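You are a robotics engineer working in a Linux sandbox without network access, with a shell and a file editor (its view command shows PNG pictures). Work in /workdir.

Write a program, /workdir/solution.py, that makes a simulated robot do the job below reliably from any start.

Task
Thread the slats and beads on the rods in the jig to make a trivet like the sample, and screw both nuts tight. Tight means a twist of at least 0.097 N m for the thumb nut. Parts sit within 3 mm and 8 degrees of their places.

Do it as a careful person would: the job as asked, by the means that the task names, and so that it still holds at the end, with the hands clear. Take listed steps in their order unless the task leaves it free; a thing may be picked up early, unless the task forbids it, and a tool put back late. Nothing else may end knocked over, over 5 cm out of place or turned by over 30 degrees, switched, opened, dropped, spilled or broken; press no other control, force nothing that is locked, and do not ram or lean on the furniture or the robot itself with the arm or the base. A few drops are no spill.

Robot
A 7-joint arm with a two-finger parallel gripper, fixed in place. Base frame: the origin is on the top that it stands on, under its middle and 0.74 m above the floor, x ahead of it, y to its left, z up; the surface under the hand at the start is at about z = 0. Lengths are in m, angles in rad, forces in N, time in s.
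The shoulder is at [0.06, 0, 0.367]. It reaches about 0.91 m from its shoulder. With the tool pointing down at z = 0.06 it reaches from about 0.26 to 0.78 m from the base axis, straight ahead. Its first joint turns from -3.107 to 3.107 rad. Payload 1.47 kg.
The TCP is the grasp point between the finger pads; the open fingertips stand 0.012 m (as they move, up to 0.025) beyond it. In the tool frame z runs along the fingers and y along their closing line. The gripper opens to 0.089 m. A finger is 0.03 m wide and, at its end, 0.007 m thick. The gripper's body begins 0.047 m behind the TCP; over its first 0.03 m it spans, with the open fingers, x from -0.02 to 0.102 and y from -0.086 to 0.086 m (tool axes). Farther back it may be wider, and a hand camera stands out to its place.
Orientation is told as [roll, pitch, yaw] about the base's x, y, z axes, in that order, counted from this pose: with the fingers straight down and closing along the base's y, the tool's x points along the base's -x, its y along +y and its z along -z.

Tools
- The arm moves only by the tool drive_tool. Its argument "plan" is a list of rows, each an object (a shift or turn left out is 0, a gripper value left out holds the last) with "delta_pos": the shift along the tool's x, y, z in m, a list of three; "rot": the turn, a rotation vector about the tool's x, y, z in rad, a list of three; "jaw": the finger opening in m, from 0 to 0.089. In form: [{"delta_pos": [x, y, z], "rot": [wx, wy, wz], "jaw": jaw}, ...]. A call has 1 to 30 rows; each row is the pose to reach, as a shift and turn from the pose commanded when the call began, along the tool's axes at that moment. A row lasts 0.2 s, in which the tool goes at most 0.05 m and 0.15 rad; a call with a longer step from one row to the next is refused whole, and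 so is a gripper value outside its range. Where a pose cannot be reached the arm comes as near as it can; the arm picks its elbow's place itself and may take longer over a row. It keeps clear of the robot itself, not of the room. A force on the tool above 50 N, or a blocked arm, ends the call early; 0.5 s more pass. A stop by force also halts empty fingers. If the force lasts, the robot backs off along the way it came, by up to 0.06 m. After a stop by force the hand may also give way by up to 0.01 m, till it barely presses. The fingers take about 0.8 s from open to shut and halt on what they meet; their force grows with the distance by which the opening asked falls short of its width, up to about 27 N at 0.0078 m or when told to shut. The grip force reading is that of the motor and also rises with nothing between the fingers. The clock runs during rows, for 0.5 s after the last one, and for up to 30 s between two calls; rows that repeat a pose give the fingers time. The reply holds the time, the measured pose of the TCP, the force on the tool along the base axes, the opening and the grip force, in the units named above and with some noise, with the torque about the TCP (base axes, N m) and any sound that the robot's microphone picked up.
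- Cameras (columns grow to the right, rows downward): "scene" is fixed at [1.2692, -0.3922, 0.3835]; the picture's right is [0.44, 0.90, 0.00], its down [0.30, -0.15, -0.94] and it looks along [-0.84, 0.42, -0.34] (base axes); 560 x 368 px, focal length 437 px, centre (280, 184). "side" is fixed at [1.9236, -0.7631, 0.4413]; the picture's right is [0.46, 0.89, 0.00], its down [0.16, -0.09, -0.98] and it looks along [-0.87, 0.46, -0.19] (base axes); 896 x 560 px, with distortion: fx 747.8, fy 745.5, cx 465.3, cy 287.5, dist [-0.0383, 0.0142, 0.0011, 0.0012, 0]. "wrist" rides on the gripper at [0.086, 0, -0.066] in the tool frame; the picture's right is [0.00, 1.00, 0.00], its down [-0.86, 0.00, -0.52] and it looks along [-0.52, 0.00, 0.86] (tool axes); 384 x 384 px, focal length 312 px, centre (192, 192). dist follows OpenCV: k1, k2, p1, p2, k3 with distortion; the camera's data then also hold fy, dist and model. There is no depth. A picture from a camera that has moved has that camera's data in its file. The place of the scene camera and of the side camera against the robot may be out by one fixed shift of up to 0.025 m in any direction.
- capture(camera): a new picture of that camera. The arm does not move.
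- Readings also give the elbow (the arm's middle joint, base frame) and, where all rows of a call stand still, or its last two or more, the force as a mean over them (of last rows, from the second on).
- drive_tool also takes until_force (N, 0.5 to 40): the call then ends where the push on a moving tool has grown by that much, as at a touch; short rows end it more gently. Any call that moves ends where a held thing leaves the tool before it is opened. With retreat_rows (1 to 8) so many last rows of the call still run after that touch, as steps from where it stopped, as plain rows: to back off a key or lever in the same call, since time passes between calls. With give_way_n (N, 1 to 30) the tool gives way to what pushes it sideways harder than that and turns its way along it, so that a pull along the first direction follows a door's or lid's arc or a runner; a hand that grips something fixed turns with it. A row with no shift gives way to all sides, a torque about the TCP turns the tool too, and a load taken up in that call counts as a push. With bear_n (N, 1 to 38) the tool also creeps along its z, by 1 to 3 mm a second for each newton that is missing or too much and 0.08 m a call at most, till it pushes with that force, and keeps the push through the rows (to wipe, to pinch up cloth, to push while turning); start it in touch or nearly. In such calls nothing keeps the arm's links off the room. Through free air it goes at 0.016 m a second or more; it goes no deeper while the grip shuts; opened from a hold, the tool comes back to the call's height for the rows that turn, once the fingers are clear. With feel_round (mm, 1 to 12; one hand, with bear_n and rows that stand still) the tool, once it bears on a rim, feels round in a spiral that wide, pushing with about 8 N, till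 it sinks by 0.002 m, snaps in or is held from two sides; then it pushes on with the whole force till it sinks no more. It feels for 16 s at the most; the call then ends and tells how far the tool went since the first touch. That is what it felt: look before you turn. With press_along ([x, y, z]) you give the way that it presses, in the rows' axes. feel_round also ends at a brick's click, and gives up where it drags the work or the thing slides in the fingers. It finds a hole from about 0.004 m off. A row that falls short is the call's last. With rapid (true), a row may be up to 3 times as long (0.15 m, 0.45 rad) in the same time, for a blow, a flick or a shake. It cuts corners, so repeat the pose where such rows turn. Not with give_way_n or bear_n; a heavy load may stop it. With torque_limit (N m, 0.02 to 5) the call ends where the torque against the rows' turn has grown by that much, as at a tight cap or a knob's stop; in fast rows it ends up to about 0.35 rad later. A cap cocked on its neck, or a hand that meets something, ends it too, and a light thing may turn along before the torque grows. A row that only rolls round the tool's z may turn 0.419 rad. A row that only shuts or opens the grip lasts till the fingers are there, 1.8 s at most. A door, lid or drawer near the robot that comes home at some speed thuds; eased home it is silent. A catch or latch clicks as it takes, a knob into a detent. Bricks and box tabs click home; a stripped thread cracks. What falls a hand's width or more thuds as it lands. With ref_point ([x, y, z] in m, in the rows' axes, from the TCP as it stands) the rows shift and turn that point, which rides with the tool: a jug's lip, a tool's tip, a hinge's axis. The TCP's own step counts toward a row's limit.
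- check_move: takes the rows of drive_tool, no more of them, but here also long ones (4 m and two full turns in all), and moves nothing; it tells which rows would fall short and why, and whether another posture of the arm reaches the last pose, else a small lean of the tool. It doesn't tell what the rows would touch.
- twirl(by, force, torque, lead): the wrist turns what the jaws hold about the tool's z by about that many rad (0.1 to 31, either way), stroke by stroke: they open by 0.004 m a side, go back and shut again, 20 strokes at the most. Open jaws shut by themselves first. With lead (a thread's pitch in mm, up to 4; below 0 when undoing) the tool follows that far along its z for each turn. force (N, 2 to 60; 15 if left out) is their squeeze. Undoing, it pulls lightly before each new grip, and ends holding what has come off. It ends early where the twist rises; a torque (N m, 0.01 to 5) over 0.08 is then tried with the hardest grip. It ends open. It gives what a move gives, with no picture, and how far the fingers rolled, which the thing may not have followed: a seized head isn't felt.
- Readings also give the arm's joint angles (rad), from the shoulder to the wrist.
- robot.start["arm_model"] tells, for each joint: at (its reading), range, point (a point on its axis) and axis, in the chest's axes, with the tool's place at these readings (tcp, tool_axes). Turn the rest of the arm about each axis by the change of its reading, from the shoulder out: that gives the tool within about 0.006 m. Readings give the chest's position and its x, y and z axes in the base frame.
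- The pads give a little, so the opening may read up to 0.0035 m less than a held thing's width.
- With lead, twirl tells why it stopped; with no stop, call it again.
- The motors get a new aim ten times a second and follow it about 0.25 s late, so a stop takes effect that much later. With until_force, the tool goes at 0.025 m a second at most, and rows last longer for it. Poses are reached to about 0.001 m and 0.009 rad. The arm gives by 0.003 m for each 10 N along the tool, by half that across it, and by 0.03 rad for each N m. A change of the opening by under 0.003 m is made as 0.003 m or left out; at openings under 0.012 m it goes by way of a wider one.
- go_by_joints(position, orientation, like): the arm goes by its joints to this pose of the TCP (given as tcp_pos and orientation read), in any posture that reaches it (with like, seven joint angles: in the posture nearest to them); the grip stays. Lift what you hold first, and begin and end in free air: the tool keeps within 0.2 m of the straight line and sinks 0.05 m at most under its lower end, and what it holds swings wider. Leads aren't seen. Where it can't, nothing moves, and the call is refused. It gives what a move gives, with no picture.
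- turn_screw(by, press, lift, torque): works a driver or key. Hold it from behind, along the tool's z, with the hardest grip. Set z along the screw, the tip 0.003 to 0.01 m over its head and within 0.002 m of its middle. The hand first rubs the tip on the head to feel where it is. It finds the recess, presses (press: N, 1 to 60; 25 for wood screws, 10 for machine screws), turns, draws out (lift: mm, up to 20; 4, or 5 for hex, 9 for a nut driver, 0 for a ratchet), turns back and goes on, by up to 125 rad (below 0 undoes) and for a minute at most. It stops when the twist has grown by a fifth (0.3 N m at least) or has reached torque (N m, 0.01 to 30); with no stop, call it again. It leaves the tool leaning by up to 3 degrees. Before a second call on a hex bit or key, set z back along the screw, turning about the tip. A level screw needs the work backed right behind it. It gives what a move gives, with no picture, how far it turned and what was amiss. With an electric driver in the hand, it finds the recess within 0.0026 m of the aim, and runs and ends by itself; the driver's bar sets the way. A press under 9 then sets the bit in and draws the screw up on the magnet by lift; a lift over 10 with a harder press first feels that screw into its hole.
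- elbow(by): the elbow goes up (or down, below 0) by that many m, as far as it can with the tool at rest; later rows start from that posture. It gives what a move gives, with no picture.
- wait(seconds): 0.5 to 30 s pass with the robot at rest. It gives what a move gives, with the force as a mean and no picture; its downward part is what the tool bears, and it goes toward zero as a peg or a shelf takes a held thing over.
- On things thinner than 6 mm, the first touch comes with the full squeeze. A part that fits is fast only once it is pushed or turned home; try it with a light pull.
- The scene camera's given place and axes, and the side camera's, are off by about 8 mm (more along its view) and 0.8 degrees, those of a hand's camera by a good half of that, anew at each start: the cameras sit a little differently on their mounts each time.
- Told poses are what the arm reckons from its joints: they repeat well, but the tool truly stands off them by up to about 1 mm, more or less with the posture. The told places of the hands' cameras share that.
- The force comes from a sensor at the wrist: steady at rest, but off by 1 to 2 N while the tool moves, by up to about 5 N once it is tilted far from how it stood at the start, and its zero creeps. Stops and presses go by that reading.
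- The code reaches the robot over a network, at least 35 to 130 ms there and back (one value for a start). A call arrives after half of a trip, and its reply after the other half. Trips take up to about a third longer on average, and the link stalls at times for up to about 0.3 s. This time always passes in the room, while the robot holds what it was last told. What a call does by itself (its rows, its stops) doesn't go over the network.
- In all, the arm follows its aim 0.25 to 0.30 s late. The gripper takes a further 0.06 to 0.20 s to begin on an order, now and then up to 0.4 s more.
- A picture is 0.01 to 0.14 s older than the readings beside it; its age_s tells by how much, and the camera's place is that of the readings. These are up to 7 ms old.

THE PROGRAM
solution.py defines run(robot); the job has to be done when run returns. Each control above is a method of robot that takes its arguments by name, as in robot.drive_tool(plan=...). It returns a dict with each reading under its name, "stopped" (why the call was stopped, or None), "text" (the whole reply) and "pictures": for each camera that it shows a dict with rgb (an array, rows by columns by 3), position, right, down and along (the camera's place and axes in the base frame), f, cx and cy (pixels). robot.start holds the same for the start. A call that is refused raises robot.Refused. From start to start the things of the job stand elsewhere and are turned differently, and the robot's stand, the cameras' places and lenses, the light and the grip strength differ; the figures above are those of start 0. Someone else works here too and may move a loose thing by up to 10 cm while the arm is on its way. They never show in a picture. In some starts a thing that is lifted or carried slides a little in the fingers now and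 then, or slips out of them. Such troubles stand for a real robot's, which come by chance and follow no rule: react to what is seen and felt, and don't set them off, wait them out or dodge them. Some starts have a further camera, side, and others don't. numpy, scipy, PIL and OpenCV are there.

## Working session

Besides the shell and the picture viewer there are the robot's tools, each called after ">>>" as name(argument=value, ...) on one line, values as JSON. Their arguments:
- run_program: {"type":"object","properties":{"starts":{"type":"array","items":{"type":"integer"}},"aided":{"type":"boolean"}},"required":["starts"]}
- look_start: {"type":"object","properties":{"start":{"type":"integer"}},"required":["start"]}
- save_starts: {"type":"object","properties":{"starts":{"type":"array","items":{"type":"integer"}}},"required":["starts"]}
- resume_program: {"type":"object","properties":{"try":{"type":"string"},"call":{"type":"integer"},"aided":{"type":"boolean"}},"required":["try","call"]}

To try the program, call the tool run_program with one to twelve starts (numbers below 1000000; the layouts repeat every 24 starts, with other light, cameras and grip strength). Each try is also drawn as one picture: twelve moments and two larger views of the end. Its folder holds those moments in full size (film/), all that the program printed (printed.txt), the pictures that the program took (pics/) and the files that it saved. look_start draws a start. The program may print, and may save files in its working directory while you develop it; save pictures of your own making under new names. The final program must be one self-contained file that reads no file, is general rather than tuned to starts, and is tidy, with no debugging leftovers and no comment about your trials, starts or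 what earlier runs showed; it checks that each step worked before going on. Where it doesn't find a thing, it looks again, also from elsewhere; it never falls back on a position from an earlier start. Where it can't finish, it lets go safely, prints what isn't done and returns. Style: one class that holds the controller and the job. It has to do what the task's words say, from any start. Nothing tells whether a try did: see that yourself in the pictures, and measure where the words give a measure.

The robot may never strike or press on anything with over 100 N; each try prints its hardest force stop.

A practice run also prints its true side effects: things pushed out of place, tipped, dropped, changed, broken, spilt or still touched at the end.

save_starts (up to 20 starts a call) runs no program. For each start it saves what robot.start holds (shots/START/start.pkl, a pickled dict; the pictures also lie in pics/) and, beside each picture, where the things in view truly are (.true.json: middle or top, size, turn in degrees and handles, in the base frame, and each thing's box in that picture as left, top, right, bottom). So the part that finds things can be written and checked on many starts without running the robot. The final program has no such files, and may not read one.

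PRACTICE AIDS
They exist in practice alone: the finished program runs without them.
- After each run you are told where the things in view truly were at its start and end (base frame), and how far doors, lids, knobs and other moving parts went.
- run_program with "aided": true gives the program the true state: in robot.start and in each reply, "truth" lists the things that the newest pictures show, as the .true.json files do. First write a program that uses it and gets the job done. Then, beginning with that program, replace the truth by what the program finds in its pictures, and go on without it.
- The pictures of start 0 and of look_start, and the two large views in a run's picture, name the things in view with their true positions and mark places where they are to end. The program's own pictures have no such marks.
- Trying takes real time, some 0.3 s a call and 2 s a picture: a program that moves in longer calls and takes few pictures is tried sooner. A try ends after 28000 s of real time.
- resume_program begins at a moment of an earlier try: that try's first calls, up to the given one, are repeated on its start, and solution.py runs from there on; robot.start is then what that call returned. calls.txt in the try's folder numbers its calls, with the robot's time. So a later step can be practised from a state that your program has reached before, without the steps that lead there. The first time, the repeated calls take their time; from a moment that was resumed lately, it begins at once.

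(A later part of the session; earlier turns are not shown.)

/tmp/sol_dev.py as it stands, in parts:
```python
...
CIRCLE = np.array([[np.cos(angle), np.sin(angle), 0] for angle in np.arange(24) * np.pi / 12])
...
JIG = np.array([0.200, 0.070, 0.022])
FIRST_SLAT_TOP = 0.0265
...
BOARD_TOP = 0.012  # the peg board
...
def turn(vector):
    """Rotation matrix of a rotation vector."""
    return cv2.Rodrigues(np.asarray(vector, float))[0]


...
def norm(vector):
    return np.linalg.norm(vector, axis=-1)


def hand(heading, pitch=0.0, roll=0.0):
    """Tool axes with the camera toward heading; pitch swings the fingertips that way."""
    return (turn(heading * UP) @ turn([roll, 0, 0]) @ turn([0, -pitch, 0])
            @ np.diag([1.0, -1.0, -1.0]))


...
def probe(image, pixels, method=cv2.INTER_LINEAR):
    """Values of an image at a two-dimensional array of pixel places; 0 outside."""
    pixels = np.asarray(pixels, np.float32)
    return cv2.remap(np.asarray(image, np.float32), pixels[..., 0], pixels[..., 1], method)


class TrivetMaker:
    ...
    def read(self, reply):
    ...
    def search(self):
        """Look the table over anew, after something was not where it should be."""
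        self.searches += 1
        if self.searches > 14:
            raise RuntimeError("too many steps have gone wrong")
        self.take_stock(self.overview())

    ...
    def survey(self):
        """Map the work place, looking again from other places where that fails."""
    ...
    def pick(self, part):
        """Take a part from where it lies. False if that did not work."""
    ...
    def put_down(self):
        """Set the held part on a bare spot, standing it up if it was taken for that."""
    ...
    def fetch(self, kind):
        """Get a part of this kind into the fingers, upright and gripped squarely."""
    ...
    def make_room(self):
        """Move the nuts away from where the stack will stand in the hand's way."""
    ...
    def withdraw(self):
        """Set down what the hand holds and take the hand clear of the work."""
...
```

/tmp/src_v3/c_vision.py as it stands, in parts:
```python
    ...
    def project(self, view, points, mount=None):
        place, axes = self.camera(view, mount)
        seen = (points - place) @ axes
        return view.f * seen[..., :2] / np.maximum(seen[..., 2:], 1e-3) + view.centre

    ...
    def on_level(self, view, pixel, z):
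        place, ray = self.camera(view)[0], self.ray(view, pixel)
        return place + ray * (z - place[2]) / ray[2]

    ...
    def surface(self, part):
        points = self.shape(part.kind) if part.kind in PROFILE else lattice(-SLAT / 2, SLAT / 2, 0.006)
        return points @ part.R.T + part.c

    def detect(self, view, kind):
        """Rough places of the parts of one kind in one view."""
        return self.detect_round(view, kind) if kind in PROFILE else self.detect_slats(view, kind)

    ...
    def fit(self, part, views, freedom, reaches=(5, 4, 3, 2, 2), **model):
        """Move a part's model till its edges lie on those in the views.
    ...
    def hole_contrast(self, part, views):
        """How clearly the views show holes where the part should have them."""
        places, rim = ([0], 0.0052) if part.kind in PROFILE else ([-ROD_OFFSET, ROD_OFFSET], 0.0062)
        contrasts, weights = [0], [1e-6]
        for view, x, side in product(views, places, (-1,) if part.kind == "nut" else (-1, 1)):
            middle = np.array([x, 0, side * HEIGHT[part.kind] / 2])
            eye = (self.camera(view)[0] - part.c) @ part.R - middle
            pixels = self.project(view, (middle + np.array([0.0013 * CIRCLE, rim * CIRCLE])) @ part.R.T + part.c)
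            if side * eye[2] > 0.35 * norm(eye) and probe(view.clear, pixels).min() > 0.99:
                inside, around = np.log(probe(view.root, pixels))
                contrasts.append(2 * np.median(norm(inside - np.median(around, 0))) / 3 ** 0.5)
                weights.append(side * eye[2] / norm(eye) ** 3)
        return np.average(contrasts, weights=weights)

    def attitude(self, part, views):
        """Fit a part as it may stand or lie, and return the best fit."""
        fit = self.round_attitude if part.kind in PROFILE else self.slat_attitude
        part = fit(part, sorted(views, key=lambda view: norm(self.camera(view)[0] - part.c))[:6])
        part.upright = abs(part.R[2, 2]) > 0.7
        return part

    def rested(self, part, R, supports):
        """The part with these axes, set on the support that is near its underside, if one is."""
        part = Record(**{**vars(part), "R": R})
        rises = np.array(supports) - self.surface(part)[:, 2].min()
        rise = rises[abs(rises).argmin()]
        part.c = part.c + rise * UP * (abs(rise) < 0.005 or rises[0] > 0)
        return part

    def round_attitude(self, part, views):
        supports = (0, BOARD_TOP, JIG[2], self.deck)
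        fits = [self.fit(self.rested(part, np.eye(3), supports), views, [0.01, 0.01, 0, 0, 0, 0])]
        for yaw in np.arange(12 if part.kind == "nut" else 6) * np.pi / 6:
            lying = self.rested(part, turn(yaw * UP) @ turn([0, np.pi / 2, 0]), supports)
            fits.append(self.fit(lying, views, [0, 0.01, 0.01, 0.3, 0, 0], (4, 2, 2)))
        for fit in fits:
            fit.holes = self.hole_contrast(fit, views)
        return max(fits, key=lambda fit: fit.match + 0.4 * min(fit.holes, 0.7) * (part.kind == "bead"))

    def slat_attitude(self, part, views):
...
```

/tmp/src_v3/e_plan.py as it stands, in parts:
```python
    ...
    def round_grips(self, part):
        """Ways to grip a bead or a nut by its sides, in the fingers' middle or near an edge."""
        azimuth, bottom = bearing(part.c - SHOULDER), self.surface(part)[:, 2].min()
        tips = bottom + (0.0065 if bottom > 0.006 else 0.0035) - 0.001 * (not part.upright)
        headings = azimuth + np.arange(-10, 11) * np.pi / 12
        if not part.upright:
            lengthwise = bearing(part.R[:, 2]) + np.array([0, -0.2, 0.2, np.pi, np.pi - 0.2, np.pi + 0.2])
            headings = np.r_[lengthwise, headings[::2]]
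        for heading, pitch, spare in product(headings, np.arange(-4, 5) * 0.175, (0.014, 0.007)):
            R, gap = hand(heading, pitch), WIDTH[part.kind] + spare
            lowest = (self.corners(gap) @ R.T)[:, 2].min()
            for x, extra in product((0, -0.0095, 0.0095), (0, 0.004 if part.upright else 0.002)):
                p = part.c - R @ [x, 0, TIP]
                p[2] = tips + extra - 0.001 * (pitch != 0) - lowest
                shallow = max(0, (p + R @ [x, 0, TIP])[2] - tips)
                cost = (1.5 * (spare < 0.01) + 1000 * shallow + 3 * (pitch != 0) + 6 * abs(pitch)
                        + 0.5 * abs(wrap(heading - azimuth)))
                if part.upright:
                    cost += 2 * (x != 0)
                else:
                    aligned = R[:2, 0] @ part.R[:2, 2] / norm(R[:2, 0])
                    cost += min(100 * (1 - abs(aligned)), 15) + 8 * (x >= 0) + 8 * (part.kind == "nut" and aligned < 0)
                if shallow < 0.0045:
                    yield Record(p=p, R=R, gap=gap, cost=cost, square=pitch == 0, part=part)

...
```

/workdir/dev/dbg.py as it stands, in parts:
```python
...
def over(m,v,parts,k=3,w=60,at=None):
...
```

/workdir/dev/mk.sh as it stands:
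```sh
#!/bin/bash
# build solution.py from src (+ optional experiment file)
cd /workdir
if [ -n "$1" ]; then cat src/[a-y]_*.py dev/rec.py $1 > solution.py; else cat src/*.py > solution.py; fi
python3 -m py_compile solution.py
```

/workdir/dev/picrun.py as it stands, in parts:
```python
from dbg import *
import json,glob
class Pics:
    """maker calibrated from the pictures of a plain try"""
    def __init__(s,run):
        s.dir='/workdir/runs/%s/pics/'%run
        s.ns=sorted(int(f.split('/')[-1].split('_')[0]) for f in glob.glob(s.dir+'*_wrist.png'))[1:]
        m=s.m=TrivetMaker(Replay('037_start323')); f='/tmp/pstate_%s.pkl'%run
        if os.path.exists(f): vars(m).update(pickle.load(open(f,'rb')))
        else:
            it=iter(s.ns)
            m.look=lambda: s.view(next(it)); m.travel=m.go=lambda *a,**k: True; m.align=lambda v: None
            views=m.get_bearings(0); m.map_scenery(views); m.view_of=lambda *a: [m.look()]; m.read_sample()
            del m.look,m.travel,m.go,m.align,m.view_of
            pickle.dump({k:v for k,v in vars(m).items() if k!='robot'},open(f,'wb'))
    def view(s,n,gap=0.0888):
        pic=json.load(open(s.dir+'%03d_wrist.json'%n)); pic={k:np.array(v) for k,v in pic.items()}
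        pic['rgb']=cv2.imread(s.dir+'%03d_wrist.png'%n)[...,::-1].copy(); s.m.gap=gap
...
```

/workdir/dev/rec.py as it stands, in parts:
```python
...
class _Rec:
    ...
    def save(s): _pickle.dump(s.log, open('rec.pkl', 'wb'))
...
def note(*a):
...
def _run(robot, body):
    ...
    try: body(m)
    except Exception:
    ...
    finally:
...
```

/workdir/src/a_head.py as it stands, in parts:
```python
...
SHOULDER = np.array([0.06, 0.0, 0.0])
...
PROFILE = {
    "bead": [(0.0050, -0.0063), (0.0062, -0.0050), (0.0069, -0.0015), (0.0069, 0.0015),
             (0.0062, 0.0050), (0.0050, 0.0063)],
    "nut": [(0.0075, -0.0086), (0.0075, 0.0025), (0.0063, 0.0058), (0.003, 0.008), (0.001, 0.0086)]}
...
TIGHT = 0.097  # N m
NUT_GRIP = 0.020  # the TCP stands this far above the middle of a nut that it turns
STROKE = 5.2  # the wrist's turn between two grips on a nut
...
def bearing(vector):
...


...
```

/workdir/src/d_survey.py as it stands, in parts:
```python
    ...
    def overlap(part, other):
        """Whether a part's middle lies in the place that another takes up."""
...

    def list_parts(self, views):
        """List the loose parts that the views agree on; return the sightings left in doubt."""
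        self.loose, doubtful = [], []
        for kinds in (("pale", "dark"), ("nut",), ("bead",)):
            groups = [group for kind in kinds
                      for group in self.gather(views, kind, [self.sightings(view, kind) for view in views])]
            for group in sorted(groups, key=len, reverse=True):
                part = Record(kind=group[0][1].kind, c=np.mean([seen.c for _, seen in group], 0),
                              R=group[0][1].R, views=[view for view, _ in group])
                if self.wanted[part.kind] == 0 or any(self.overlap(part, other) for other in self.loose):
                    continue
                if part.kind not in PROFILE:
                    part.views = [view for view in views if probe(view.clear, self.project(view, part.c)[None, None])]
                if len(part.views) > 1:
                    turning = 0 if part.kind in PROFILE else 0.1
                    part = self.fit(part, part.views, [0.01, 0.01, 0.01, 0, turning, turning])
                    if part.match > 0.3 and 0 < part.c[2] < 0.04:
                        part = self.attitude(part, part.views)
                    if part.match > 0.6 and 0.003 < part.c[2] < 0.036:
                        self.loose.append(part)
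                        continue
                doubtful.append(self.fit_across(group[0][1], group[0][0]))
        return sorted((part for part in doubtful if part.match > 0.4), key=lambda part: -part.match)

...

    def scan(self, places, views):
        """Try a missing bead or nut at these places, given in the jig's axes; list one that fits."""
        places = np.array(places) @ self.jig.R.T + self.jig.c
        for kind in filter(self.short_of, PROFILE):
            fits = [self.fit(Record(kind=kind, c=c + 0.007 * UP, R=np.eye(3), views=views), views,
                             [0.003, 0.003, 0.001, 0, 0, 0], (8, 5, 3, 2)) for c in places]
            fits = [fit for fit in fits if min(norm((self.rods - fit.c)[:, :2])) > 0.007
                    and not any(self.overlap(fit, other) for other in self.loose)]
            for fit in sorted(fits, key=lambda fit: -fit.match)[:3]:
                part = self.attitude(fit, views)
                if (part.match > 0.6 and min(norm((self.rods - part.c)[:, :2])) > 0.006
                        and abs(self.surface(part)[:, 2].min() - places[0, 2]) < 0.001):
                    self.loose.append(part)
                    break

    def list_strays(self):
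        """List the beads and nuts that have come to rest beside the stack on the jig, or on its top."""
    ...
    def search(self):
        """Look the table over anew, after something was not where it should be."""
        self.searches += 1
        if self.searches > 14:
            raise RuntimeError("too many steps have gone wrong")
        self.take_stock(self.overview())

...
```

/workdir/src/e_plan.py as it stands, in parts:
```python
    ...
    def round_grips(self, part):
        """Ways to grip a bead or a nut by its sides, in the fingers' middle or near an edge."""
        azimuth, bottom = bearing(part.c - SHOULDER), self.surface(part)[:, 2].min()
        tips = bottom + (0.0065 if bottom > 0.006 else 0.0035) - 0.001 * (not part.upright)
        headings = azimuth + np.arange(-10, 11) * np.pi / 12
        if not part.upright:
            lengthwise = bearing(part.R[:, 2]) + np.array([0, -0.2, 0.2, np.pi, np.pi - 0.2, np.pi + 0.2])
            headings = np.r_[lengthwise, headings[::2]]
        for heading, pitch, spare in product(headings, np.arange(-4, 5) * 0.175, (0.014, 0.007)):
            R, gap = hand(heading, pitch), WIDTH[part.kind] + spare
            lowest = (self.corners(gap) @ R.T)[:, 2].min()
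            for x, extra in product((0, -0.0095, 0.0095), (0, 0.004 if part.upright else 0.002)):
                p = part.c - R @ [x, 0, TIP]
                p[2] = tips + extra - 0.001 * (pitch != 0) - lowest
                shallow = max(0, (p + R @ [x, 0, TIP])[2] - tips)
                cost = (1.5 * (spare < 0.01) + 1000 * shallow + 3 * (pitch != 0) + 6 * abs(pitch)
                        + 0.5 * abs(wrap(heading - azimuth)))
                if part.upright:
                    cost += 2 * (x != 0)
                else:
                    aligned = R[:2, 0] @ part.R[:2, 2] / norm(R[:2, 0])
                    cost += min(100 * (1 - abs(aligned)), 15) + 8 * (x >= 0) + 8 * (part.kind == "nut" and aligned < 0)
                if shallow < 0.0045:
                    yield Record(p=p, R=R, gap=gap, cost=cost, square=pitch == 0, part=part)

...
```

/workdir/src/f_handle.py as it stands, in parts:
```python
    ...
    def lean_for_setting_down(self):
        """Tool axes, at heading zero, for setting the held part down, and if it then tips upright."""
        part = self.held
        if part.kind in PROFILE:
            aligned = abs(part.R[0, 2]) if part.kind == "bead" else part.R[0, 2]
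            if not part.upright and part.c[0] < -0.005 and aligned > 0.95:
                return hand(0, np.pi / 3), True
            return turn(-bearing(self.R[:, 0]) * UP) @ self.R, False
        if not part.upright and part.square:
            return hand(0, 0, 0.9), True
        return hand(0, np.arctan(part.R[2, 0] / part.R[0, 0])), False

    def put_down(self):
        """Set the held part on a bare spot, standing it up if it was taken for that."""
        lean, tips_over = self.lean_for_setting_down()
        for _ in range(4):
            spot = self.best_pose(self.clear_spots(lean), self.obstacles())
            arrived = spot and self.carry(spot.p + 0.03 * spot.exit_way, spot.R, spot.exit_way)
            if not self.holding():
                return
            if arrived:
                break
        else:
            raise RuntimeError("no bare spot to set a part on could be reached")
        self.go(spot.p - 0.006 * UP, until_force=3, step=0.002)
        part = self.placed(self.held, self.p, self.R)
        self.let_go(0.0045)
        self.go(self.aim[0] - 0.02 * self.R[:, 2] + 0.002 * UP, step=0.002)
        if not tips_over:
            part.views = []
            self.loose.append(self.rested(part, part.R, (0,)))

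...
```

```bash
cd /workdir && cp -r src /tmp/src_v4 && python3 - <<'EOF'
import re
def sub(f, a, b):
    s=open(f).read(); assert s.count(a)==1, (f,a,s.count(a)); open(f,'w').write(s.replace(a,b))
sub('src/c_vision.py','''        """How clearly the views show holes where the part should have them."""''','''        """How clearly the views show holes where the part should have them; a nut's must be dark."""''')
sub('src/c_vision.py','''                contrasts.append(2 * np.median(norm(inside - np.median(around, 0))) / 3 ** 0.5)
''','''                step = np.median(around, 0) - inside
                contrasts.append(2 * np.median(step.mean(-1) if part.kind == "nut" else norm(step) / 3 ** 0.5))
''')
sub('src/c_vision.py','''        part.upright = abs(part.R[2, 2]) > 0.7
''','''        part.upright = (part.R[2, 2] if part.kind == "nut" else abs(part.R[2, 2])) > 0.7
''')
sub('src/c_vision.py','''        supports = (0, BOARD_TOP, JIG[2], self.deck)
        fits = [self.fit(self.rested(part, np.eye(3), supports), views, [0.01, 0.01, 0, 0, 0, 0])]
        for yaw in np.arange(12 if part.kind == "nut" else 6) * np.pi / 6:
''','''        supports, nut = (0, BOARD_TOP, JIG[2], self.deck), part.kind == "nut"
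        fits = [self.fit(self.rested(part, turn([flip, 0, 0]), supports), views, [0.01, 0.01, 0, 0, 0, 0])
                for flip in (0, np.pi)[:1 + nut]]
        for yaw in np.arange(12 if nut else 6) * np.pi / 6:
''')
sub('src/c_vision.py','''        return max(fits, key=lambda fit: fit.match + 0.4 * min(fit.holes, 0.7) * (part.kind == "bead"))
''','''        if nut:
            return max(fits, key=lambda fit: fit.match + (min(fit.holes, 0.7) - 0.5) * (fit.R[2, 2] < -0.7))
        return max(fits, key=lambda fit: fit.match + 0.4 * min(fit.holes, 0.7))
''')
sub('src/e_plan.py','''        tips = bottom + (0.0065 if bottom > 0.006 else 0.0035) - 0.001 * (not part.upright)
        headings = azimuth + np.arange(-10, 11) * np.pi / 12
        if not part.upright:
''','''        lying = abs(part.R[2, 2]) < 0.7
        tips = bottom + (0.0065 if bottom > 0.006 else 0.0035) - 0.001 * lying
        headings = azimuth + np.arange(-10, 11) * np.pi / 12
        if lying:
''')
sub('src/e_plan.py','''(0, 0.004 if part.upright else 0.002)):''','''(0, 0.002 if lying else 0.004)):''')
sub('src/e_plan.py','''                if part.upright:
                    cost += 2 * (x != 0)
                else:
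                    aligned = R[:2, 0] @ part.R[:2, 2] / norm(R[:2, 0])
                    cost += min(100 * (1 - abs(aligned)), 15) + 8 * (x >= 0) + 8 * (part.kind == "nut" and aligned < 0)
''','''                cost += 2 * (x != 0) if part.upright else 8 * (x >= 0)
                if lying:
                    aligned = R[:2, 0] @ part.R[:2, 2] / norm(R[:2, 0])
                    cost += min(100 * (1 - abs(aligned)), 15) + 8 * (part.kind == "nut" and aligned < 0)
''')
sub('src/f_handle.py','''for setting the held part down, and if it then tips upright."""''','''for setting the held part down, and if it then tips over."""''')
sub('src/f_handle.py','''else part.R[0, 2]
''','''else max(part.R[0, 2], part.R[2, 2])
''')
sub('src/f_handle.py','''"""Set the held part on a bare spot, standing it up if it was taken for that."""''','''"""Set the held part on a bare spot, tipping it over if it was taken for that."""''')
sub('src/d_survey.py','''        if self.searches > 14:''','''        if self.searches > 20:''')
sub('src/d_survey.py','''            fits = [fit for fit in fits if min(norm((self.rods - fit.c)[:, :2])) > 0.007
                    and not any(self.overlap(fit, other) for other in self.loose)]
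''','''            fits = [fit for fit in fits if min(norm((self.rods - fit.c)[:, :2])) > 0.007
                    and not any(self.overlap(fit, other) for other in self.loose)
                    and (kind == "bead" or self.brassy(fit.c, views))]
''')
sub('src/d_survey.py','''    def scan(self, places, views):
''','''    def brassy(self, place, views):
        """Whether the views show a nut's colour at a place."""
        hues = [probe(view.hue, self.project(view, place + 0.004 * CIRCLE)[None]) for view in views]
        return bool(hues) and np.median(hues) > self.wood_hue + 0.1

    def scan(self, places, views):
''')
EOF
cat dev/dbg.py; cat > dev/t_n4.py <<'EOF'
from picrun import *
def test(m,tag,vs,c):
    nut=m.fit(Record(kind='nut',c=c,R=np.eye(3)),vs,[.01,.01,.01,0,0,0],(12,9,6,4,3,2))
    a=m.attitude(nut,vs)
    print(tag,(a.c*1000).round(),'z %.0f match %.2f holes %.2f'%(a.R[2,2],a.match,a.holes),a.upright,'brassy',m.brassy(a.c,vs))
P=Pics('036_start323'); m=P.m
m.deck=FIRST_SLAT_TOP+5*0.0276; m.stack=[m.deck+0.0172,m.deck]; m.wanted={'bead':0,'nut':1,'pale':0,'dark':0}
for tag,ns,px,z in (('up',(931,933,936),(192,155),0.02),('inv',(950,952,954),(118,175),0.008),('inv',(986,989,991),(190,222),0.008),('inv',(996,998),(196,205),0.008),('lying',(1383,1385,1387),(192,205),0.008),('lying',(1392,1394,1396),(192,205),0.008),('up',(1437,1439,1441),(192,202),0.008),('invdeck',(1087,1091,1095,1099),(272,173),m.deck+0.008)):
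    vs=[P.view(n,0.029 if 'deck' not in tag else 0.0888) for n in ns]
    test(m,tag,vs,m.on_level(vs[-1],np.array(px),z))
it=iter((1087,1091,1095,1099)); m.view_of=lambda *a:[P.view(next(it))]; m.loose=[]; m.list_strays()
for p in m.loose: print('stray',((p.c-m.jig.c)@m.jig.R*1000).round(),p.R[2,2],p.match,p.holes)
for r in ('036_start31%d'%k for k in range(2,10)):
    P=Pics(r); m=P.m; vs=[P.view(n) for n in P.ns[:17]]
    m.wanted={'bead':0,'nut':2,'pale':0,'dark':0}; m.list_parts(vs)
    for p in m.loose:
        print(r[-3:],'listed',p.upright,'%.2f'%p.match,m.brassy(p.c,p.views))
EOF
cat src/*.py > /tmp/cand.py; grep -n "solution\|src" dev/dbg.py dev/base.py dev/replay.py | head
```

```text
from maps import *
import os
def state(r,fresh=False):
    """maker after calibration (cached) and a function giving the view of call i"""
    R=Replay(r); f=f'/tmp/state_{r}.pkl'
    m=TrivetMaker(R)
    if os.path.exists(f) and not fresh: vars(m).update(pickle.load(open(f,'rb')))
    else:
        m.take_stock=lambda v: None
        caps=iter([i for i,l in enumerate(R.log) if l[0]=='capture'])
        def look():
            i=next(caps); j=max(k for k in range(i) if 'finger_gap' in R.log[k][2]); m.read(R.log[j][2])
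            return m.view(unpack(R.log[i][2])['pictures']['wrist'])
        m.look=look; m.travel=m.go=lambda *a,**k: True
        m.survey(); del m.take_stock, m.look, m.travel, m.go
        pickle.dump({k:v for k,v in vars(m).items() if k!='robot'},open(f,'wb'))
    def view(i):
        j=max(k for k in range(i) if 'finger_gap' in R.log[k][2]); m.read(R.log[j][2])
        pic=unpack(R.log[i][2])['pictures']['wrist']; v=m.view(pic); v.rgb=pic['rgb']; v.i=i; return v
    m.log=R.log; m.caps=[i for i,l in enumerate(R.log) if l[0]=='capture']
    return m,view
def over(m,v,parts,k=3,w=60,at=None):
    c=m.project(v,parts[0].c) if at is None else np.array(at); x0,y0=(c-w).round().astype(int)
    rgb=v.rgb.copy(); rgb[~v.clear]=rgb[~v.clear]*0.75+[0,0,30]
    im=cv2.resize(cv2.getRectSubPix(rgb,(2*w+1,2*w+1),(float(x0+w),float(y0+w)))[...,::-1],None,fx=k,fy=k,interpolation=cv2.INTER_CUBIC)
    im=(255*(im/255.)**0.7).astype(np.uint8)
    for p,col in zip(parts,((0,0,255),(0,255,0),(255,255,0))):
        own,_,_=m.outline(v,p)
        for q in m.project(v,own@p.R.T+p.c): cv2.circle(im,tuple(((q-[x0,y0]+0.5)*k).astype(int)),1,col,-1)
    cv2.putText(im,str(v.i),(3,14),0,0.5,(0,255,255),1)
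    return im
def save(ims,cols,name='dbg'): cv2.imwrite(f'/workdir/view/{name}.png',mont(ims,cols))
np.set_printoptions(precision=2,suppress=True,linewidth=180)
dev/replay.py:3:def load_src():
dev/replay.py:4:    src=''.join(open(f).read() for f in sorted(glob.glob('/workdir/src/[a-y]_*.py')))
dev/replay.py:5:    open('/tmp/sol_dev.py','w').write(src)
```

```bash
cd /workdir/dev && time python3 t_n4.py
```

```text
up [207. -15.  21.] z 1 match 0.91 holes 0.00 True brassy True
inv [440.  82.   9.] z -1 match 0.91 holes 1.35 False brassy True
inv [440.  82.   9.] z -1 match 0.78 holes 1.70 False brassy True
inv [441.  83.   9.] z -1 match 0.88 holes 1.63 False brassy True
lying [478. 146.   8.] z 0 match 0.87 holes 0.00 False brassy True
lying [478. 146.   8.] z 0 match 0.84 holes 0.00 False brassy True
up [ 496. -239.    9.] z 1 match 0.90 holes 0.00 True brassy True
invdeck [586. -73. 173.] z -1 match 0.53 holes 1.54 False brassy True
312 listed True 0.90 True
312 listed True 0.89 True
313 listed True 0.94 True
313 listed True 0.77 True
314 listed True 0.93 True
314 listed True 0.92 True
315 listed True 0.94 True
315 listed True 0.80 True
315 listed False 0.75 False
316 listed True 0.94 True
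316 listed True 0.93 True
316 listed False 0.62 False
317 listed True 0.96 True
317 listed True 0.94 True
318 listed True 0.88 True
318 listed True 0.83 True
319 listed True 0.93 True
319 listed True 0.94 True
319 listed False 0.70 False
real	0m34.435s
user	0m34.518s
sys	0m0.180s
```

```bash
cd /workdir/dev && cat > t_n5.py <<'EOF'
from picrun import *
P=Pics('036_start323'); m=P.m
m.deck=FIRST_SLAT_TOP+5*0.0276; m.stack=[m.deck+0.0172,m.deck]; m.wanted={'bead':0,'nut':1,'pale':0,'dark':0}
vs=[P.view(n) for n in (1087,1091,1095,1099)]
c=m.on_level(vs[-1],np.array((272,173)),m.deck+0.008)
nut=m.fit(Record(kind='nut',c=c,R=np.eye(3)),vs,[.01,.01,.01,0,0,0],(12,9,6,4,3,2)); a=m.attitude(nut,vs)
print((a.c-m.jig.c)@m.jig.R*1000,a.match,m.deck)
b=m.fit(a,vs,[.01,.01,.01,.1,.1,0]); print((b.c-m.jig.c)@m.jig.R*1000,b.match,b.R[:,2])
ims=[over(m,v,[a,b],k=4,w=30) for v in vs]
for r in ('036_start315','036_start316','036_start319'):
    P=Pics(r); m=P.m; vs=[P.view(n) for n in P.ns[:17]]
    m.wanted={'bead':0,'nut':2,'pale':0,'dark':0}; m.list_parts(vs)
    p=m.loose[-1]; print(r,p.c*1000,len(p.views)); ims.append(over(m,p.views[0],[p],k=4,w=30))
    m.wanted={'bead':10,'nut':2,'pale':3,'dark':2}; m.list_parts(vs); print([q.c*1000 for q in m.loose if q.kind=='nut'])
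save(ims,4)
EOF
python3 t_n5.py
```

```text
[ 56.79   1.02 173.1 ] 0.5323827093548927 0.1645
[ 56.63   1.1  170.58] 0.7070058927670918 [-0.04  0.03 -1.  ]
036_start315 [ 722.7  -225.11   14.22] 2
[array([ 377.49, -120.44,    8.6 ]), array([564.67,  26.57,   8.6 ])]
036_start316 [ 602.5  -154.97   19.5 ] 2
[array([ 259.59, -112.2 ,   20.6 ]), array([ 480.5 , -265.93,    8.6 ])]
036_start319 [629.65  37.85  13.76] 2
[array([455.96, 153.52,   8.6 ]), array([ 206.92, -214.05,    8.6 ])]
```

View /workdir/view/dbg.png

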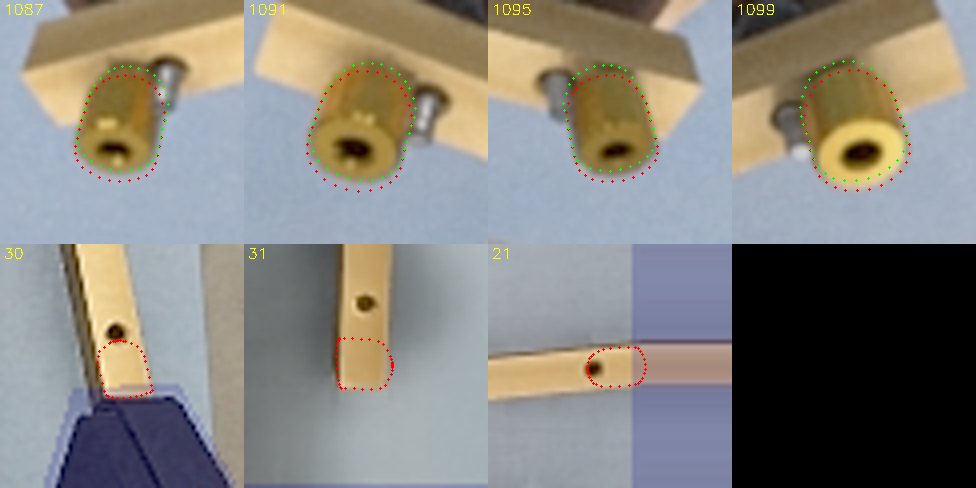

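```bash
cd /workdir/dev && cat > t_n6.py <<'EOF'
from picrun import *
P=Pics('036_start323'); m=P.m
ims=[]
for tag,ns,px,z in (('up',(931,933,936),(192,155),0.02),('inv',(950,952,954),(118,175),0.008),('inv',(986,989,991),(190,222),0.008),('inv',(996,998),(196,205),0.008),('up',(1437,1439,1441),(192,202),0.008)):
    vs=[P.view(n,0.029) for n in ns]
    c=m.on_level(vs[-1],np.array(px),z)
    nut=m.fit(Record(kind='nut',c=c,R=np.eye(3)),vs,[.01,.01,.01,0,0,0],(12,9,6,4,3,2)); a=m.attitude(nut,vs)
    b=m.fit(a,vs,[.01,.01,.01,0,0,0]); print(tag,a.c*1000,a.match,b.c*1000,b.match)
    ims.append(over(m,vs[0],[a,b],k=3,w=40)); ims.append(over(m,vs[-1],[a,b],k=3,w=40))
save(ims,4)
EOF
python3 t_n6.py
```

```text
up [206.64 -15.41  20.6 ] 0.9063235478487778 [207.   -15.46  21.08] 0.9225628928124225
inv [440.36  82.17   8.6 ] 0.9087944586750103 [439.4   82.51   6.53] 0.9607019137239781
inv [440.05  81.52   8.6 ] 0.7817454027763826 [440.    82.97   6.29] 0.8691752349914126
inv [440.93  82.59   8.6 ] 0.8785254373624612 [439.92  82.57   6.92] 0.9092547428043846
up [ 495.54 -239.13    8.6 ] 0.8998624038028116 [ 495.9  -239.31    9.39] 0.9243427987528107
```

View /workdir/view/dbg.png

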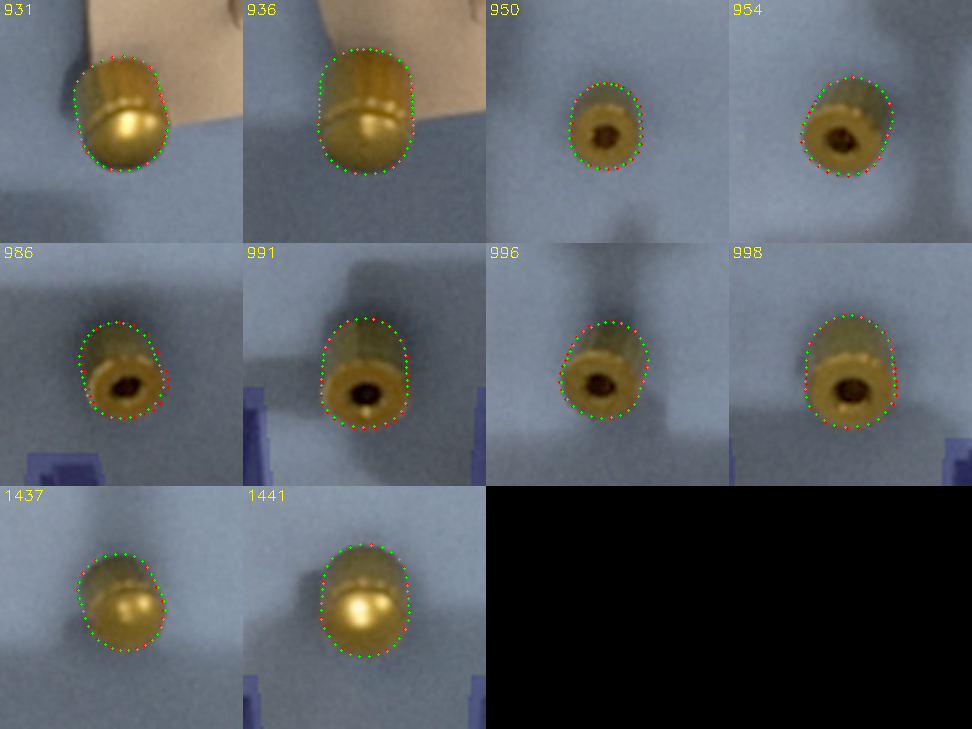

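```bash
cd /workdir && python3 - <<'EOF'
def sub(f, a, b):
    s=open(f).read(); assert s.count(a)==1, (f,a,s.count(a)); open(f,'w').write(s.replace(a,b))
sub('src/c_vision.py','''    def detect(self, view, kind):
''','''    def footing(self, part):
        """Height of what a part rests on."""
        on_head = part.kind == "nut" and part.R[2, 2] < -0.7
        return part.c[2] - NUT_HEAD if on_head else self.surface(part)[:, 2].min()

    def detect(self, view, kind):
''')
sub('src/c_vision.py','''np.array(supports) - self.surface(part)[:, 2].min()''','''np.array(supports) - self.footing(part)''')
sub('src/e_plan.py','''bearing(part.c - SHOULDER), self.surface(part)[:, 2].min()''','''bearing(part.c - SHOULDER), self.footing(part)''')
sub('src/d_survey.py','''abs(self.surface(part)[:, 2].min() - places[0, 2])''','''abs(self.footing(part) - places[0, 2])''')
sub('src/a_head.py','''NUT_GRIP = ''','''NUT_HEAD = 0.0063  # the middle of a nut that stands on its head is this high
NUT_GRIP = ''')
sub('src/d_survey.py','''                if part.kind not in PROFILE:
                    part.views = [view for view in views if probe''','''                if part.kind == "nut" and not self.brassy(part.c, part.views):
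                    continue
                if part.kind not in PROFILE:
                    part.views = [view for view in views if probe''')
EOF
cd dev && python3 t_n4.py; cat t_far10.py | head -30; ls ../runs | awk -F_ '{print $1}' | uniq -c | tail -30
```

```text
up [207. -15.  21.] z 1 match 0.91 holes 0.00 True brassy True
inv [442.  82.  12.] z -1 match 0.68 holes 1.30 False brassy True
inv [440.  83.   6.] z -1 match 0.86 holes 1.72 False brassy True
inv [443.  83.  12.] z -1 match 0.62 holes 1.57 False brassy True
lying [478. 146.   8.] z 0 match 0.87 holes 0.00 False brassy True
lying [478. 146.   8.] z 0 match 0.84 holes 0.00 False brassy True
up [ 496. -239.    9.] z 1 match 0.90 holes 0.00 True brassy True
invdeck [586. -73. 171.] z -1 match 0.70 holes 1.40 False brassy True
stray [ 57.   1. 171.] -1.0 0.7041644354043217 1.3900751032660081
312 listed True 0.90 True
312 listed True 0.89 True
313 listed True 0.94 True
313 listed True 0.77 True
314 listed True 0.93 True
314 listed True 0.92 True
315 listed True 0.94 True
315 listed True 0.80 True
316 listed True 0.94 True
316 listed True 0.93 True
317 listed True 0.96 True
317 listed True 0.94 True
318 listed True 0.88 True
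318 listed True 0.83 True
319 listed True 0.93 True
319 listed True 0.94 True
from dbg import *
run='018_start10'; c=(.862,-.158)
m,view=state(run); m.loose,m.scenery,m.free_table=pickle.load(open(f'/tmp/stock_{run}.pkl','rb')); m.stack=[.15,.15]
p=min(m.loose,key=lambda p:norm(p.c[:2]-c)); g=m.grip_for(p)
# top-down map
S=3000; x0,y0=0.70,-0.30
def px(P): return np.c_[(0.05-P[:,1])*S,(0.98-P[:,0])*S].astype(int)
im=np.full((int(.28*S),int(.36*S),3),255,np.uint8)
for q in px(m.free_table): cv2.circle(im,tuple(q),2,(255,220,200),-1)
for q in px(m.scenery[m.scenery[:,2]<0.02]): cv2.circle(im,tuple(q),3,(0,140,200),-1)
for o in m.loose:
    for q in px(m.surface(o)): cv2.circle(im,tuple(q),2,(0,0,100),-1)
for lo,hi in m.finger_boxes(g.gap)[:2]:
    pts=lattice([lo[0],lo[1],hi[2]],hi,0.002)@g.R.T+g.p
    for q,z in zip(px(pts),pts[:,2]): cv2.circle(im,tuple(q),2,(0,0,255) if z<0.012 else (0,200,0),-1)
vs=[view(i) for i in m.caps[:17]]; v=min(vs,key=lambda v:norm(m.project(v,p.c)-v.centre))
b=cv2.resize(v.rgb[...,::-1],(im.shape[0],im.shape[0]))
cv2.imwrite('/workdir/view/dbg.png',np.hstack([im,b]))
      1 011
      1 012
      1 013
      1 014
      1 015
      1 016
      4 017
      8 018
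     12 019
      2 020
     10 021
     12 022
     10 023
     12 024
      2 025
     12 026
      1 027
      1 028
      2 029
      1 030
      1 031
      6 032
      6 033
     12 034
      4 035
     12 036
      1 037
      1 038
      1 039
      1 040
```

```bash
cd /workdir && python3 - <<'EOF'
def sub(f, a, b):
    s=open(f).read(); assert s.count(a)==1, (f,a,s.count(a)); open(f,'w').write(s.replace(a,b))
sub('src/c_vision.py','''        fits = [self.fit(self.rested(part, turn([flip, 0, 0]), supports), views, [0.01, 0.01, 0, 0, 0, 0])
                for flip in (0, np.pi)[:1 + nut]]
''','''        fits = [self.fit(self.rested(part, np.eye(3), supports), views, [0.01, 0.01, 0, 0, 0, 0])]
        if nut:
            on_head = self.fit(Record(**{**vars(part), "R": turn([np.pi, 0, 0])}), views, [0.01, 0.01, 0.01, 0, 0, 0])
            fits.append(self.fit(self.rested(on_head, on_head.R, supports), views, [0.01, 0.01, 0, 0, 0, 0]))
''')
EOF
cd dev && python3 t_n4.py | head -10; cat e7.py; cat e12.py | head -40
```

```text
up [207. -15.  21.] z 1 match 0.91 holes 0.00 True brassy True
inv [439.  83.   6.] z -1 match 0.96 holes 1.36 False brassy True
inv [440.  83.   6.] z -1 match 0.86 holes 1.72 False brassy True
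inv [440.  83.   6.] z -1 match 0.88 holes 1.62 False brassy True
lying [478. 146.   8.] z 0 match 0.87 holes 0.00 False brassy True
lying [478. 146.   8.] z 0 match 0.84 holes 0.00 False brassy True
up [ 496. -239.    9.] z 1 match 0.90 holes 0.00 True brassy True
invdeck [586. -73. 171.] z -1 match 0.70 holes 1.38 False brassy True
stray [ 57.   1. 171.] -1.0 0.6925866472984723 1.3931317736852906
312 listed True 0.90 True
def run(robot): _run(robot, lambda m: m.work())
def body(m):
    vo, rs = m.view_of, m.read_sample
    def read_sample():
        log = []
        def view_of(place, heading, pitches, height):
            v = vo(place, heading, pitches, height)
            front = m.sample.R[:, 1] * np.sign((m.jig.c - m.sample.c) @ m.sample.R[:, 1])
            s = '%.1f:' % wrap(heading - bearing(front))
            for view in v:
                side = front * np.sign(np.cos(heading - bearing(front)))
                heights = SAMPLE_TOP - SLAT[2] / 2 - np.arange(LAYERS)[::-1] * (SLAT[2] + HEIGHT["bead"])
                faces = lattice([-0.07, 0, -0.002], [0.07, 0, 0.002], 0.004) @ m.sample.R.T + m.sample.c + side * SLAT[1] / 2 + heights[:, None, None] * UP
                s += str(probe((1.0 * m.mask(view, "pale") - m.mask(view, "dark")) * view.clear, m.project(view, faces)).mean(1).round(2)) + ' #%d' % (len(m.rec.log) - 1)
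            log.append(s); return v
        m.view_of = view_of
        try: rs()
        finally: m.view_of = vo; print(' '.join(log), ''.join(c[0] for c in m.order), 'barred', len(m.barred))
    m.read_sample = read_sample
    m.survey(); print({k: sum(p.kind == k for p in m.loose) for k in m.wanted})
def run(robot): _run(robot, body)
```

```bash
cd /workdir && cat > dev/e13.py <<'EOF'
def body(m):
    m.survey(); m.make_room()
    rg, ls = m.round_grips, m.lean_for_setting_down
    def bad_grips(part):
        if part.upright:
            for g in rg(part):
                if ((part.c - g.p) @ g.R)[0] < -0.005 and g.square: yield g
        else:
            for g in rg(Record(**{**vars(part), 'R': part.R @ turn([np.pi, 0, 0])})):
                g.part = part; yield g
    m.round_grips, m.lean_for_setting_down = bad_grips, lambda: (hand(0, np.pi / 3), True)
    for i in range(4):
        nuts = [p for p in m.loose if p.kind == 'nut']
        if any(p.R[2, 2] < -0.7 for p in nuts): break
        if m.pick(min(nuts, key=lambda p: p.upright)): m.put_down()
        m.search()
    m.round_grips, m.lean_for_setting_down = rg, ls
    nuts = [p for p in m.loose if p.kind == 'nut']
    print('nuts', [round(p.R[2, 2]) for p in nuts], 'searches', m.searches); note('=== INVERTED NOW')
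    other = max(nuts, key=lambda p: p.R[2, 2]).c
    m.failures += [other] * 3
    m.fetch('nut')
    print('fetched, searches', m.searches, 'other taken', not any(norm(p.c - other) < 0.01 for p in m.loose))
    m.withdraw()
def run(robot): _run(robot, body)
EOF
dev/mk.sh dev/e13.py && echo ok
```

```text
ok
```

>>> run_program(starts=[204,207,210,213], aided=true)

```text
start 204: the program ran to its end; ended at 517 s after 315 calls; force stops 0; side effects: none; picture: runs/041_start204/film.png
truly, at the start (base frame, m): black bead middle [0.406, -0.399, 0.006], turned 161.0 degrees; black bead middle [0.441, -0.438, 0.006], turned -172.0 degrees; pale slat middle [0.318, -0.408, 0.008], turned -35.0 degrees; black bead middle [0.259, 0.001, 0.006], turned -6.0 degrees; black bead middle [0.493, -0.235, 0.006], turned 147.0 degrees; dark slat middle [0.64, -0.268, 0.008], turned 127.0 degrees; black bead middle [0.43, -0.135, 0.006], turned -121.0 degrees; black bead middle [0.48, -0.46, 0.006], turned -81.0 degrees; pale slat middle [0.545, -0.574, 0.013], turned -23.0 degrees; black bead middle [0.32, -0.297, 0.006], turned 55.0 degrees; black bead middle [0.545, -0.406, 0.006], turned 174.0 degrees; dark slat middle [0.658, -0.475, 0.018], turned 115.0 degrees; black bead middle [0.393, -0.36, 0.006], turned -138.0 degrees; black bead middle [0.424, -0.088, 0.006], turned 152.0 degrees; pale slat middle [0.742, -0.254, 0.008], turned -45.0 degrees; thumb nut middle [0.254, -0.309, 0.009], turned -40.0 degrees
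truly, at the end (base frame, m): black bead middle [0.406, -0.399, 0.006], turned 161.0 degrees; black bead middle [0.441, -0.438, 0.006], turned -172.0 degrees; pale slat middle [0.318, -0.408, 0.008], turned -35.0 degrees; black bead middle [0.259, 0.001, 0.006], turned -6.0 degrees; black bead middle [0.493, -0.235, 0.006], turned 147.0 degrees; dark slat middle [0.64, -0.268, 0.008], turned 127.0 degrees; black bead middle [0.43, -0.135, 0.006], turned -121.0 degrees; black bead middle [0.48, -0.46, 0.006], turned -81.0 degrees; pale slat middle [0.545, -0.574, 0.013], turned -23.0 degrees; black bead middle [0.39, -0.282, 0.006], turned 53.0 degrees; black bead middle [0.545, -0.406, 0.006], turned 174.0 degrees; dark slat middle [0.658, -0.475, 0.018], turned 115.0 degrees; black bead middle [0.393, -0.36, 0.006], turned -138.0 degrees; black bead middle [0.424, -0.088, 0.006], turned 152.0 degrees; pale slat middle [0.742, -0.254, 0.008], turned -45.0 degrees; thumb nut middle [0.254, -0.309, 0.009], turned -40.0 degrees
nuts [0, 1] searches 4
fetched, searches 5 other taken False

start 207: the program ran to its end; ended at 458 s after 299 calls; force stops 0; side effects: none; picture: runs/041_start207/film.png
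truly, at the start (base frame, m): black bead middle [0.038, -0.231, 0.006], turned -81.0 degrees; black bead middle [0.055, -0.306, 0.006], turned -56.0 degrees; pale slat middle [0.342, -0.481, 0.008], turned -44.0 degrees; black bead middle [0.308, -0.525, 0.006], turned 147.0 degrees; black bead middle [0.439, -0.125, 0.006], turned 67.0 degrees; dark slat middle [0.337, -0.392, 0.008], turned -44.0 degrees; black bead middle [0.197, -0.408, 0.006], turned 3.0 degrees; black bead middle [0.194, -0.178, 0.018], turned 22.0 degrees; pale slat middle [0.47, -0.676, 0.014], turned -171.0 degrees; black bead middle [0.276, -0.061, 0.006], turned -76.0 degrees; black bead middle [0.263, -0.39, 0.006], turned 1.0 degrees; dark slat middle [0.543, -0.339, 0.008], turned 159.0 degrees; black bead middle [0.106, -0.318, 0.006], turned 115.0 degrees; black bead middle [0.43, -0.275, 0.006], turned 158.0 degrees; pale slat middle [0.701, -0.367, 0.008], turned 29.0 degrees; thumb nut middle [0.096, -0.192, 0.009], turned -75.0 degrees
truly, at the end (base frame, m): black bead middle [0.038, -0.231, 0.006], turned -81.0 degrees; black bead middle [0.055, -0.306, 0.006], turned -56.0 degrees; pale slat middle [0.342, -0.481, 0.008], turned -44.0 degrees; black bead middle [0.308, -0.525, 0.006], turned 147.0 degrees; black bead middle [0.439, -0.125, 0.006], turned 67.0 degrees; dark slat middle [0.337, -0.392, 0.008], turned -44.0 degrees; black bead middle [0.197, -0.408, 0.006], turned 3.0 degrees; black bead middle [0.194, -0.178, 0.018], turned 22.0 degrees; pale slat middle [0.47, -0.676, 0.014], turned -171.0 degrees; black bead middle [0.276, -0.061, 0.006], turned -76.0 degrees; black bead middle [0.263, -0.39, 0.006], turned 1.0 degrees; dark slat middle [0.543, -0.339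, 0.008], turned 159.0 degrees; black bead middle [0.106, -0.318, 0.006], turned 115.0 degrees; black bead middle [0.43, -0.275, 0.006], turned 158.0 degrees; pale slat middle [0.701, -0.367, 0.008], turned 29.0 degrees; thumb nut middle [0.52, -0.22, 0.009], turned 132.0 degrees
nuts [1, -1] searches 2
fetched, searches 4 other taken False

start 210: the program ran to its end; ended at 479 s after 311 calls; force stops 0; side effects: none; picture: runs/041_start210/film.png
truly, at the start (base frame, m): black bead middle [0.201, -0.146, 0.018], turned 106.0 degrees; black bead middle [0.299, -0.259, 0.006], turned 81.0 degrees; pale slat middle [0.724, -0.2, 0.018], turned 56.0 degrees; black bead middle [0.277, 0.055, 0.006], turned 121.0 degrees; black bead middle [0.375, -0.059, 0.006], turned -84.0 degrees; dark slat middle [0.783, -0.048, 0.015], turned -139.0 degrees; black bead middle [0.412, 0.062, 0.006], turned 140.0 degrees; black bead middle [0.412, -0.183, 0.006], turned -121.0 degrees; pale slat middle [0.531, -0.18, 0.008], turned -2.0 degrees; black bead middle [0.339, 0.047, 0.006], turned 57.0 degrees; black bead middle [0.442, -0.134, 0.006], turned -77.0 degrees; dark slat middle [0.8, 0.122, 0.008], turned -152.0 degrees; black bead middle [0.197, -0.192, 0.018], turned -2.0 degrees; black bead middle [0.506, 0.095, 0.006], turned 28.0 degrees; pale slat middle [0.582, 0.108, 0.008], turned 121.0 degrees; thumb nut middle [0.192, -0.077, 0.021], turned 9.0 degrees
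truly, at the end (base frame, m): black bead middle [0.201, -0.146, 0.018], turned 106.0 degrees; black bead middle [0.299, -0.259, 0.006], turned 81.0 degrees; pale slat middle [0.724, -0.2, 0.018], turned 56.0 degrees; black bead middle [0.277, 0.055, 0.006], turned 121.0 degrees; black bead middle [0.375, -0.059, 0.006], turned -84.0 degrees; dark slat middle [0.783, -0.048, 0.015], turned -139.0 degrees; black bead middle [0.412, 0.062, 0.006], turned 140.0 degrees; black bead middle [0.412, -0.183, 0.006], turned -121.0 degrees; pale slat middle [0.531, -0.18, 0.008], turned -2.0 degrees; black bead middle [0.339, 0.047, 0.006], turned 57.0 degrees; black bead middle [0.442, -0.134, 0.006], turned -77.0 degrees; dark slat middle [0.8, 0.122, 0.008], turned -152.0 degrees; black bead middle [0.197, -0.192, 0.018], turned -2.0 degrees; black bead middle [0.506, 0.095, 0.006], turned 28.0 degrees; pale slat middle [0.582, 0.108, 0.008], turned 121.0 degrees; thumb nut middle [0.192, -0.077, 0.021], turned 9.0 degrees
nuts [1, 0] searches 4
fetched, searches 5 other taken False

start 213: the program ran to its end; ended at 504 s after 324 calls; force stops 0; side effects: none; picture: runs/041_start213/film.png
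truly, at the start (base frame, m): black bead middle [0.287, -0.296, 0.006], turned 146.0 degrees; black bead middle [0.11, -0.501, 0.006], turned -49.0 degrees; pale slat middle [0.213, -0.52, 0.008], turned 85.0 degrees; black bead middle [0.187, -0.42, 0.006], turned -72.0 degrees; black bead middle [0.283, -0.244, 0.006], turned -98.0 degrees; dark slat middle [0.357, -0.51, 0.008], turned -144.0 degrees; black bead middle [0.347, -0.33, 0.006], turned -26.0 degrees; black bead middle [0.15, -0.058, 0.006], turned 5.0 degrees; pale slat middle [0.428, -0.274, 0.008], turned 21.0 degrees; black bead middle [0.127, -0.324, 0.018], turned -97.0 degrees; black bead middle [0.201, -0.087, 0.006], turned -125.0 degrees; dark slat middle [0.36, -0.673, 0.013], turned 152.0 degrees; black bead middle [0.058, -0.303, 0.018], turned 116.0 degrees; black bead middle [0.358, -0.236, 0.006], turned 95.0 degrees; pale slat middle [0.51, -0.427, 0.008], turned -45.0 degrees; thumb nut middle [0.148, -0.47, 0.009], turned -152.0 degrees
truly, at the end (base frame, m): black bead middle [0.287, -0.296, 0.006], turned 146.0 degrees; black bead middle [0.11, -0.501, 0.006], turned -49.0 degrees; pale slat middle [0.213, -0.52, 0.008], turned 85.0 degrees; black bead middle [0.187, -0.42, 0.006], turned -72.0 degrees; black bead middle [0.283, -0.244, 0.006], turned -98.0 degrees; dark slat middle [0.357, -0.51, 0.008], turned -144.0 degrees; black bead middle [0.347, -0.33, 0.006], turned -26.0 degrees; black bead middle [0.15, -0.058, 0.006], turned 5.0 degrees; pale slat middle [0.428, -0.274, 0.008], turned 21.0 degrees; black bead middle [0.127, -0.324, 0.018], turned -97.0 degrees; black bead middle [0.201, -0.087, 0.006], turned -125.0 degrees; dark slat middle [0.36, -0.673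, 0.013], turned 152.0 degrees; black bead middle [0.058, -0.303, 0.018], turned 116.0 degrees; black bead middle [0.358, -0.236, 0.006], turned 95.0 degrees; pale slat middle [0.51, -0.427, 0.008], turned -45.0 degrees; thumb nut middle [0.148, -0.47, 0.009], turned -152.0 degrees
nuts [0, 1] searches 4
fetched, searches 5 other taken False
```

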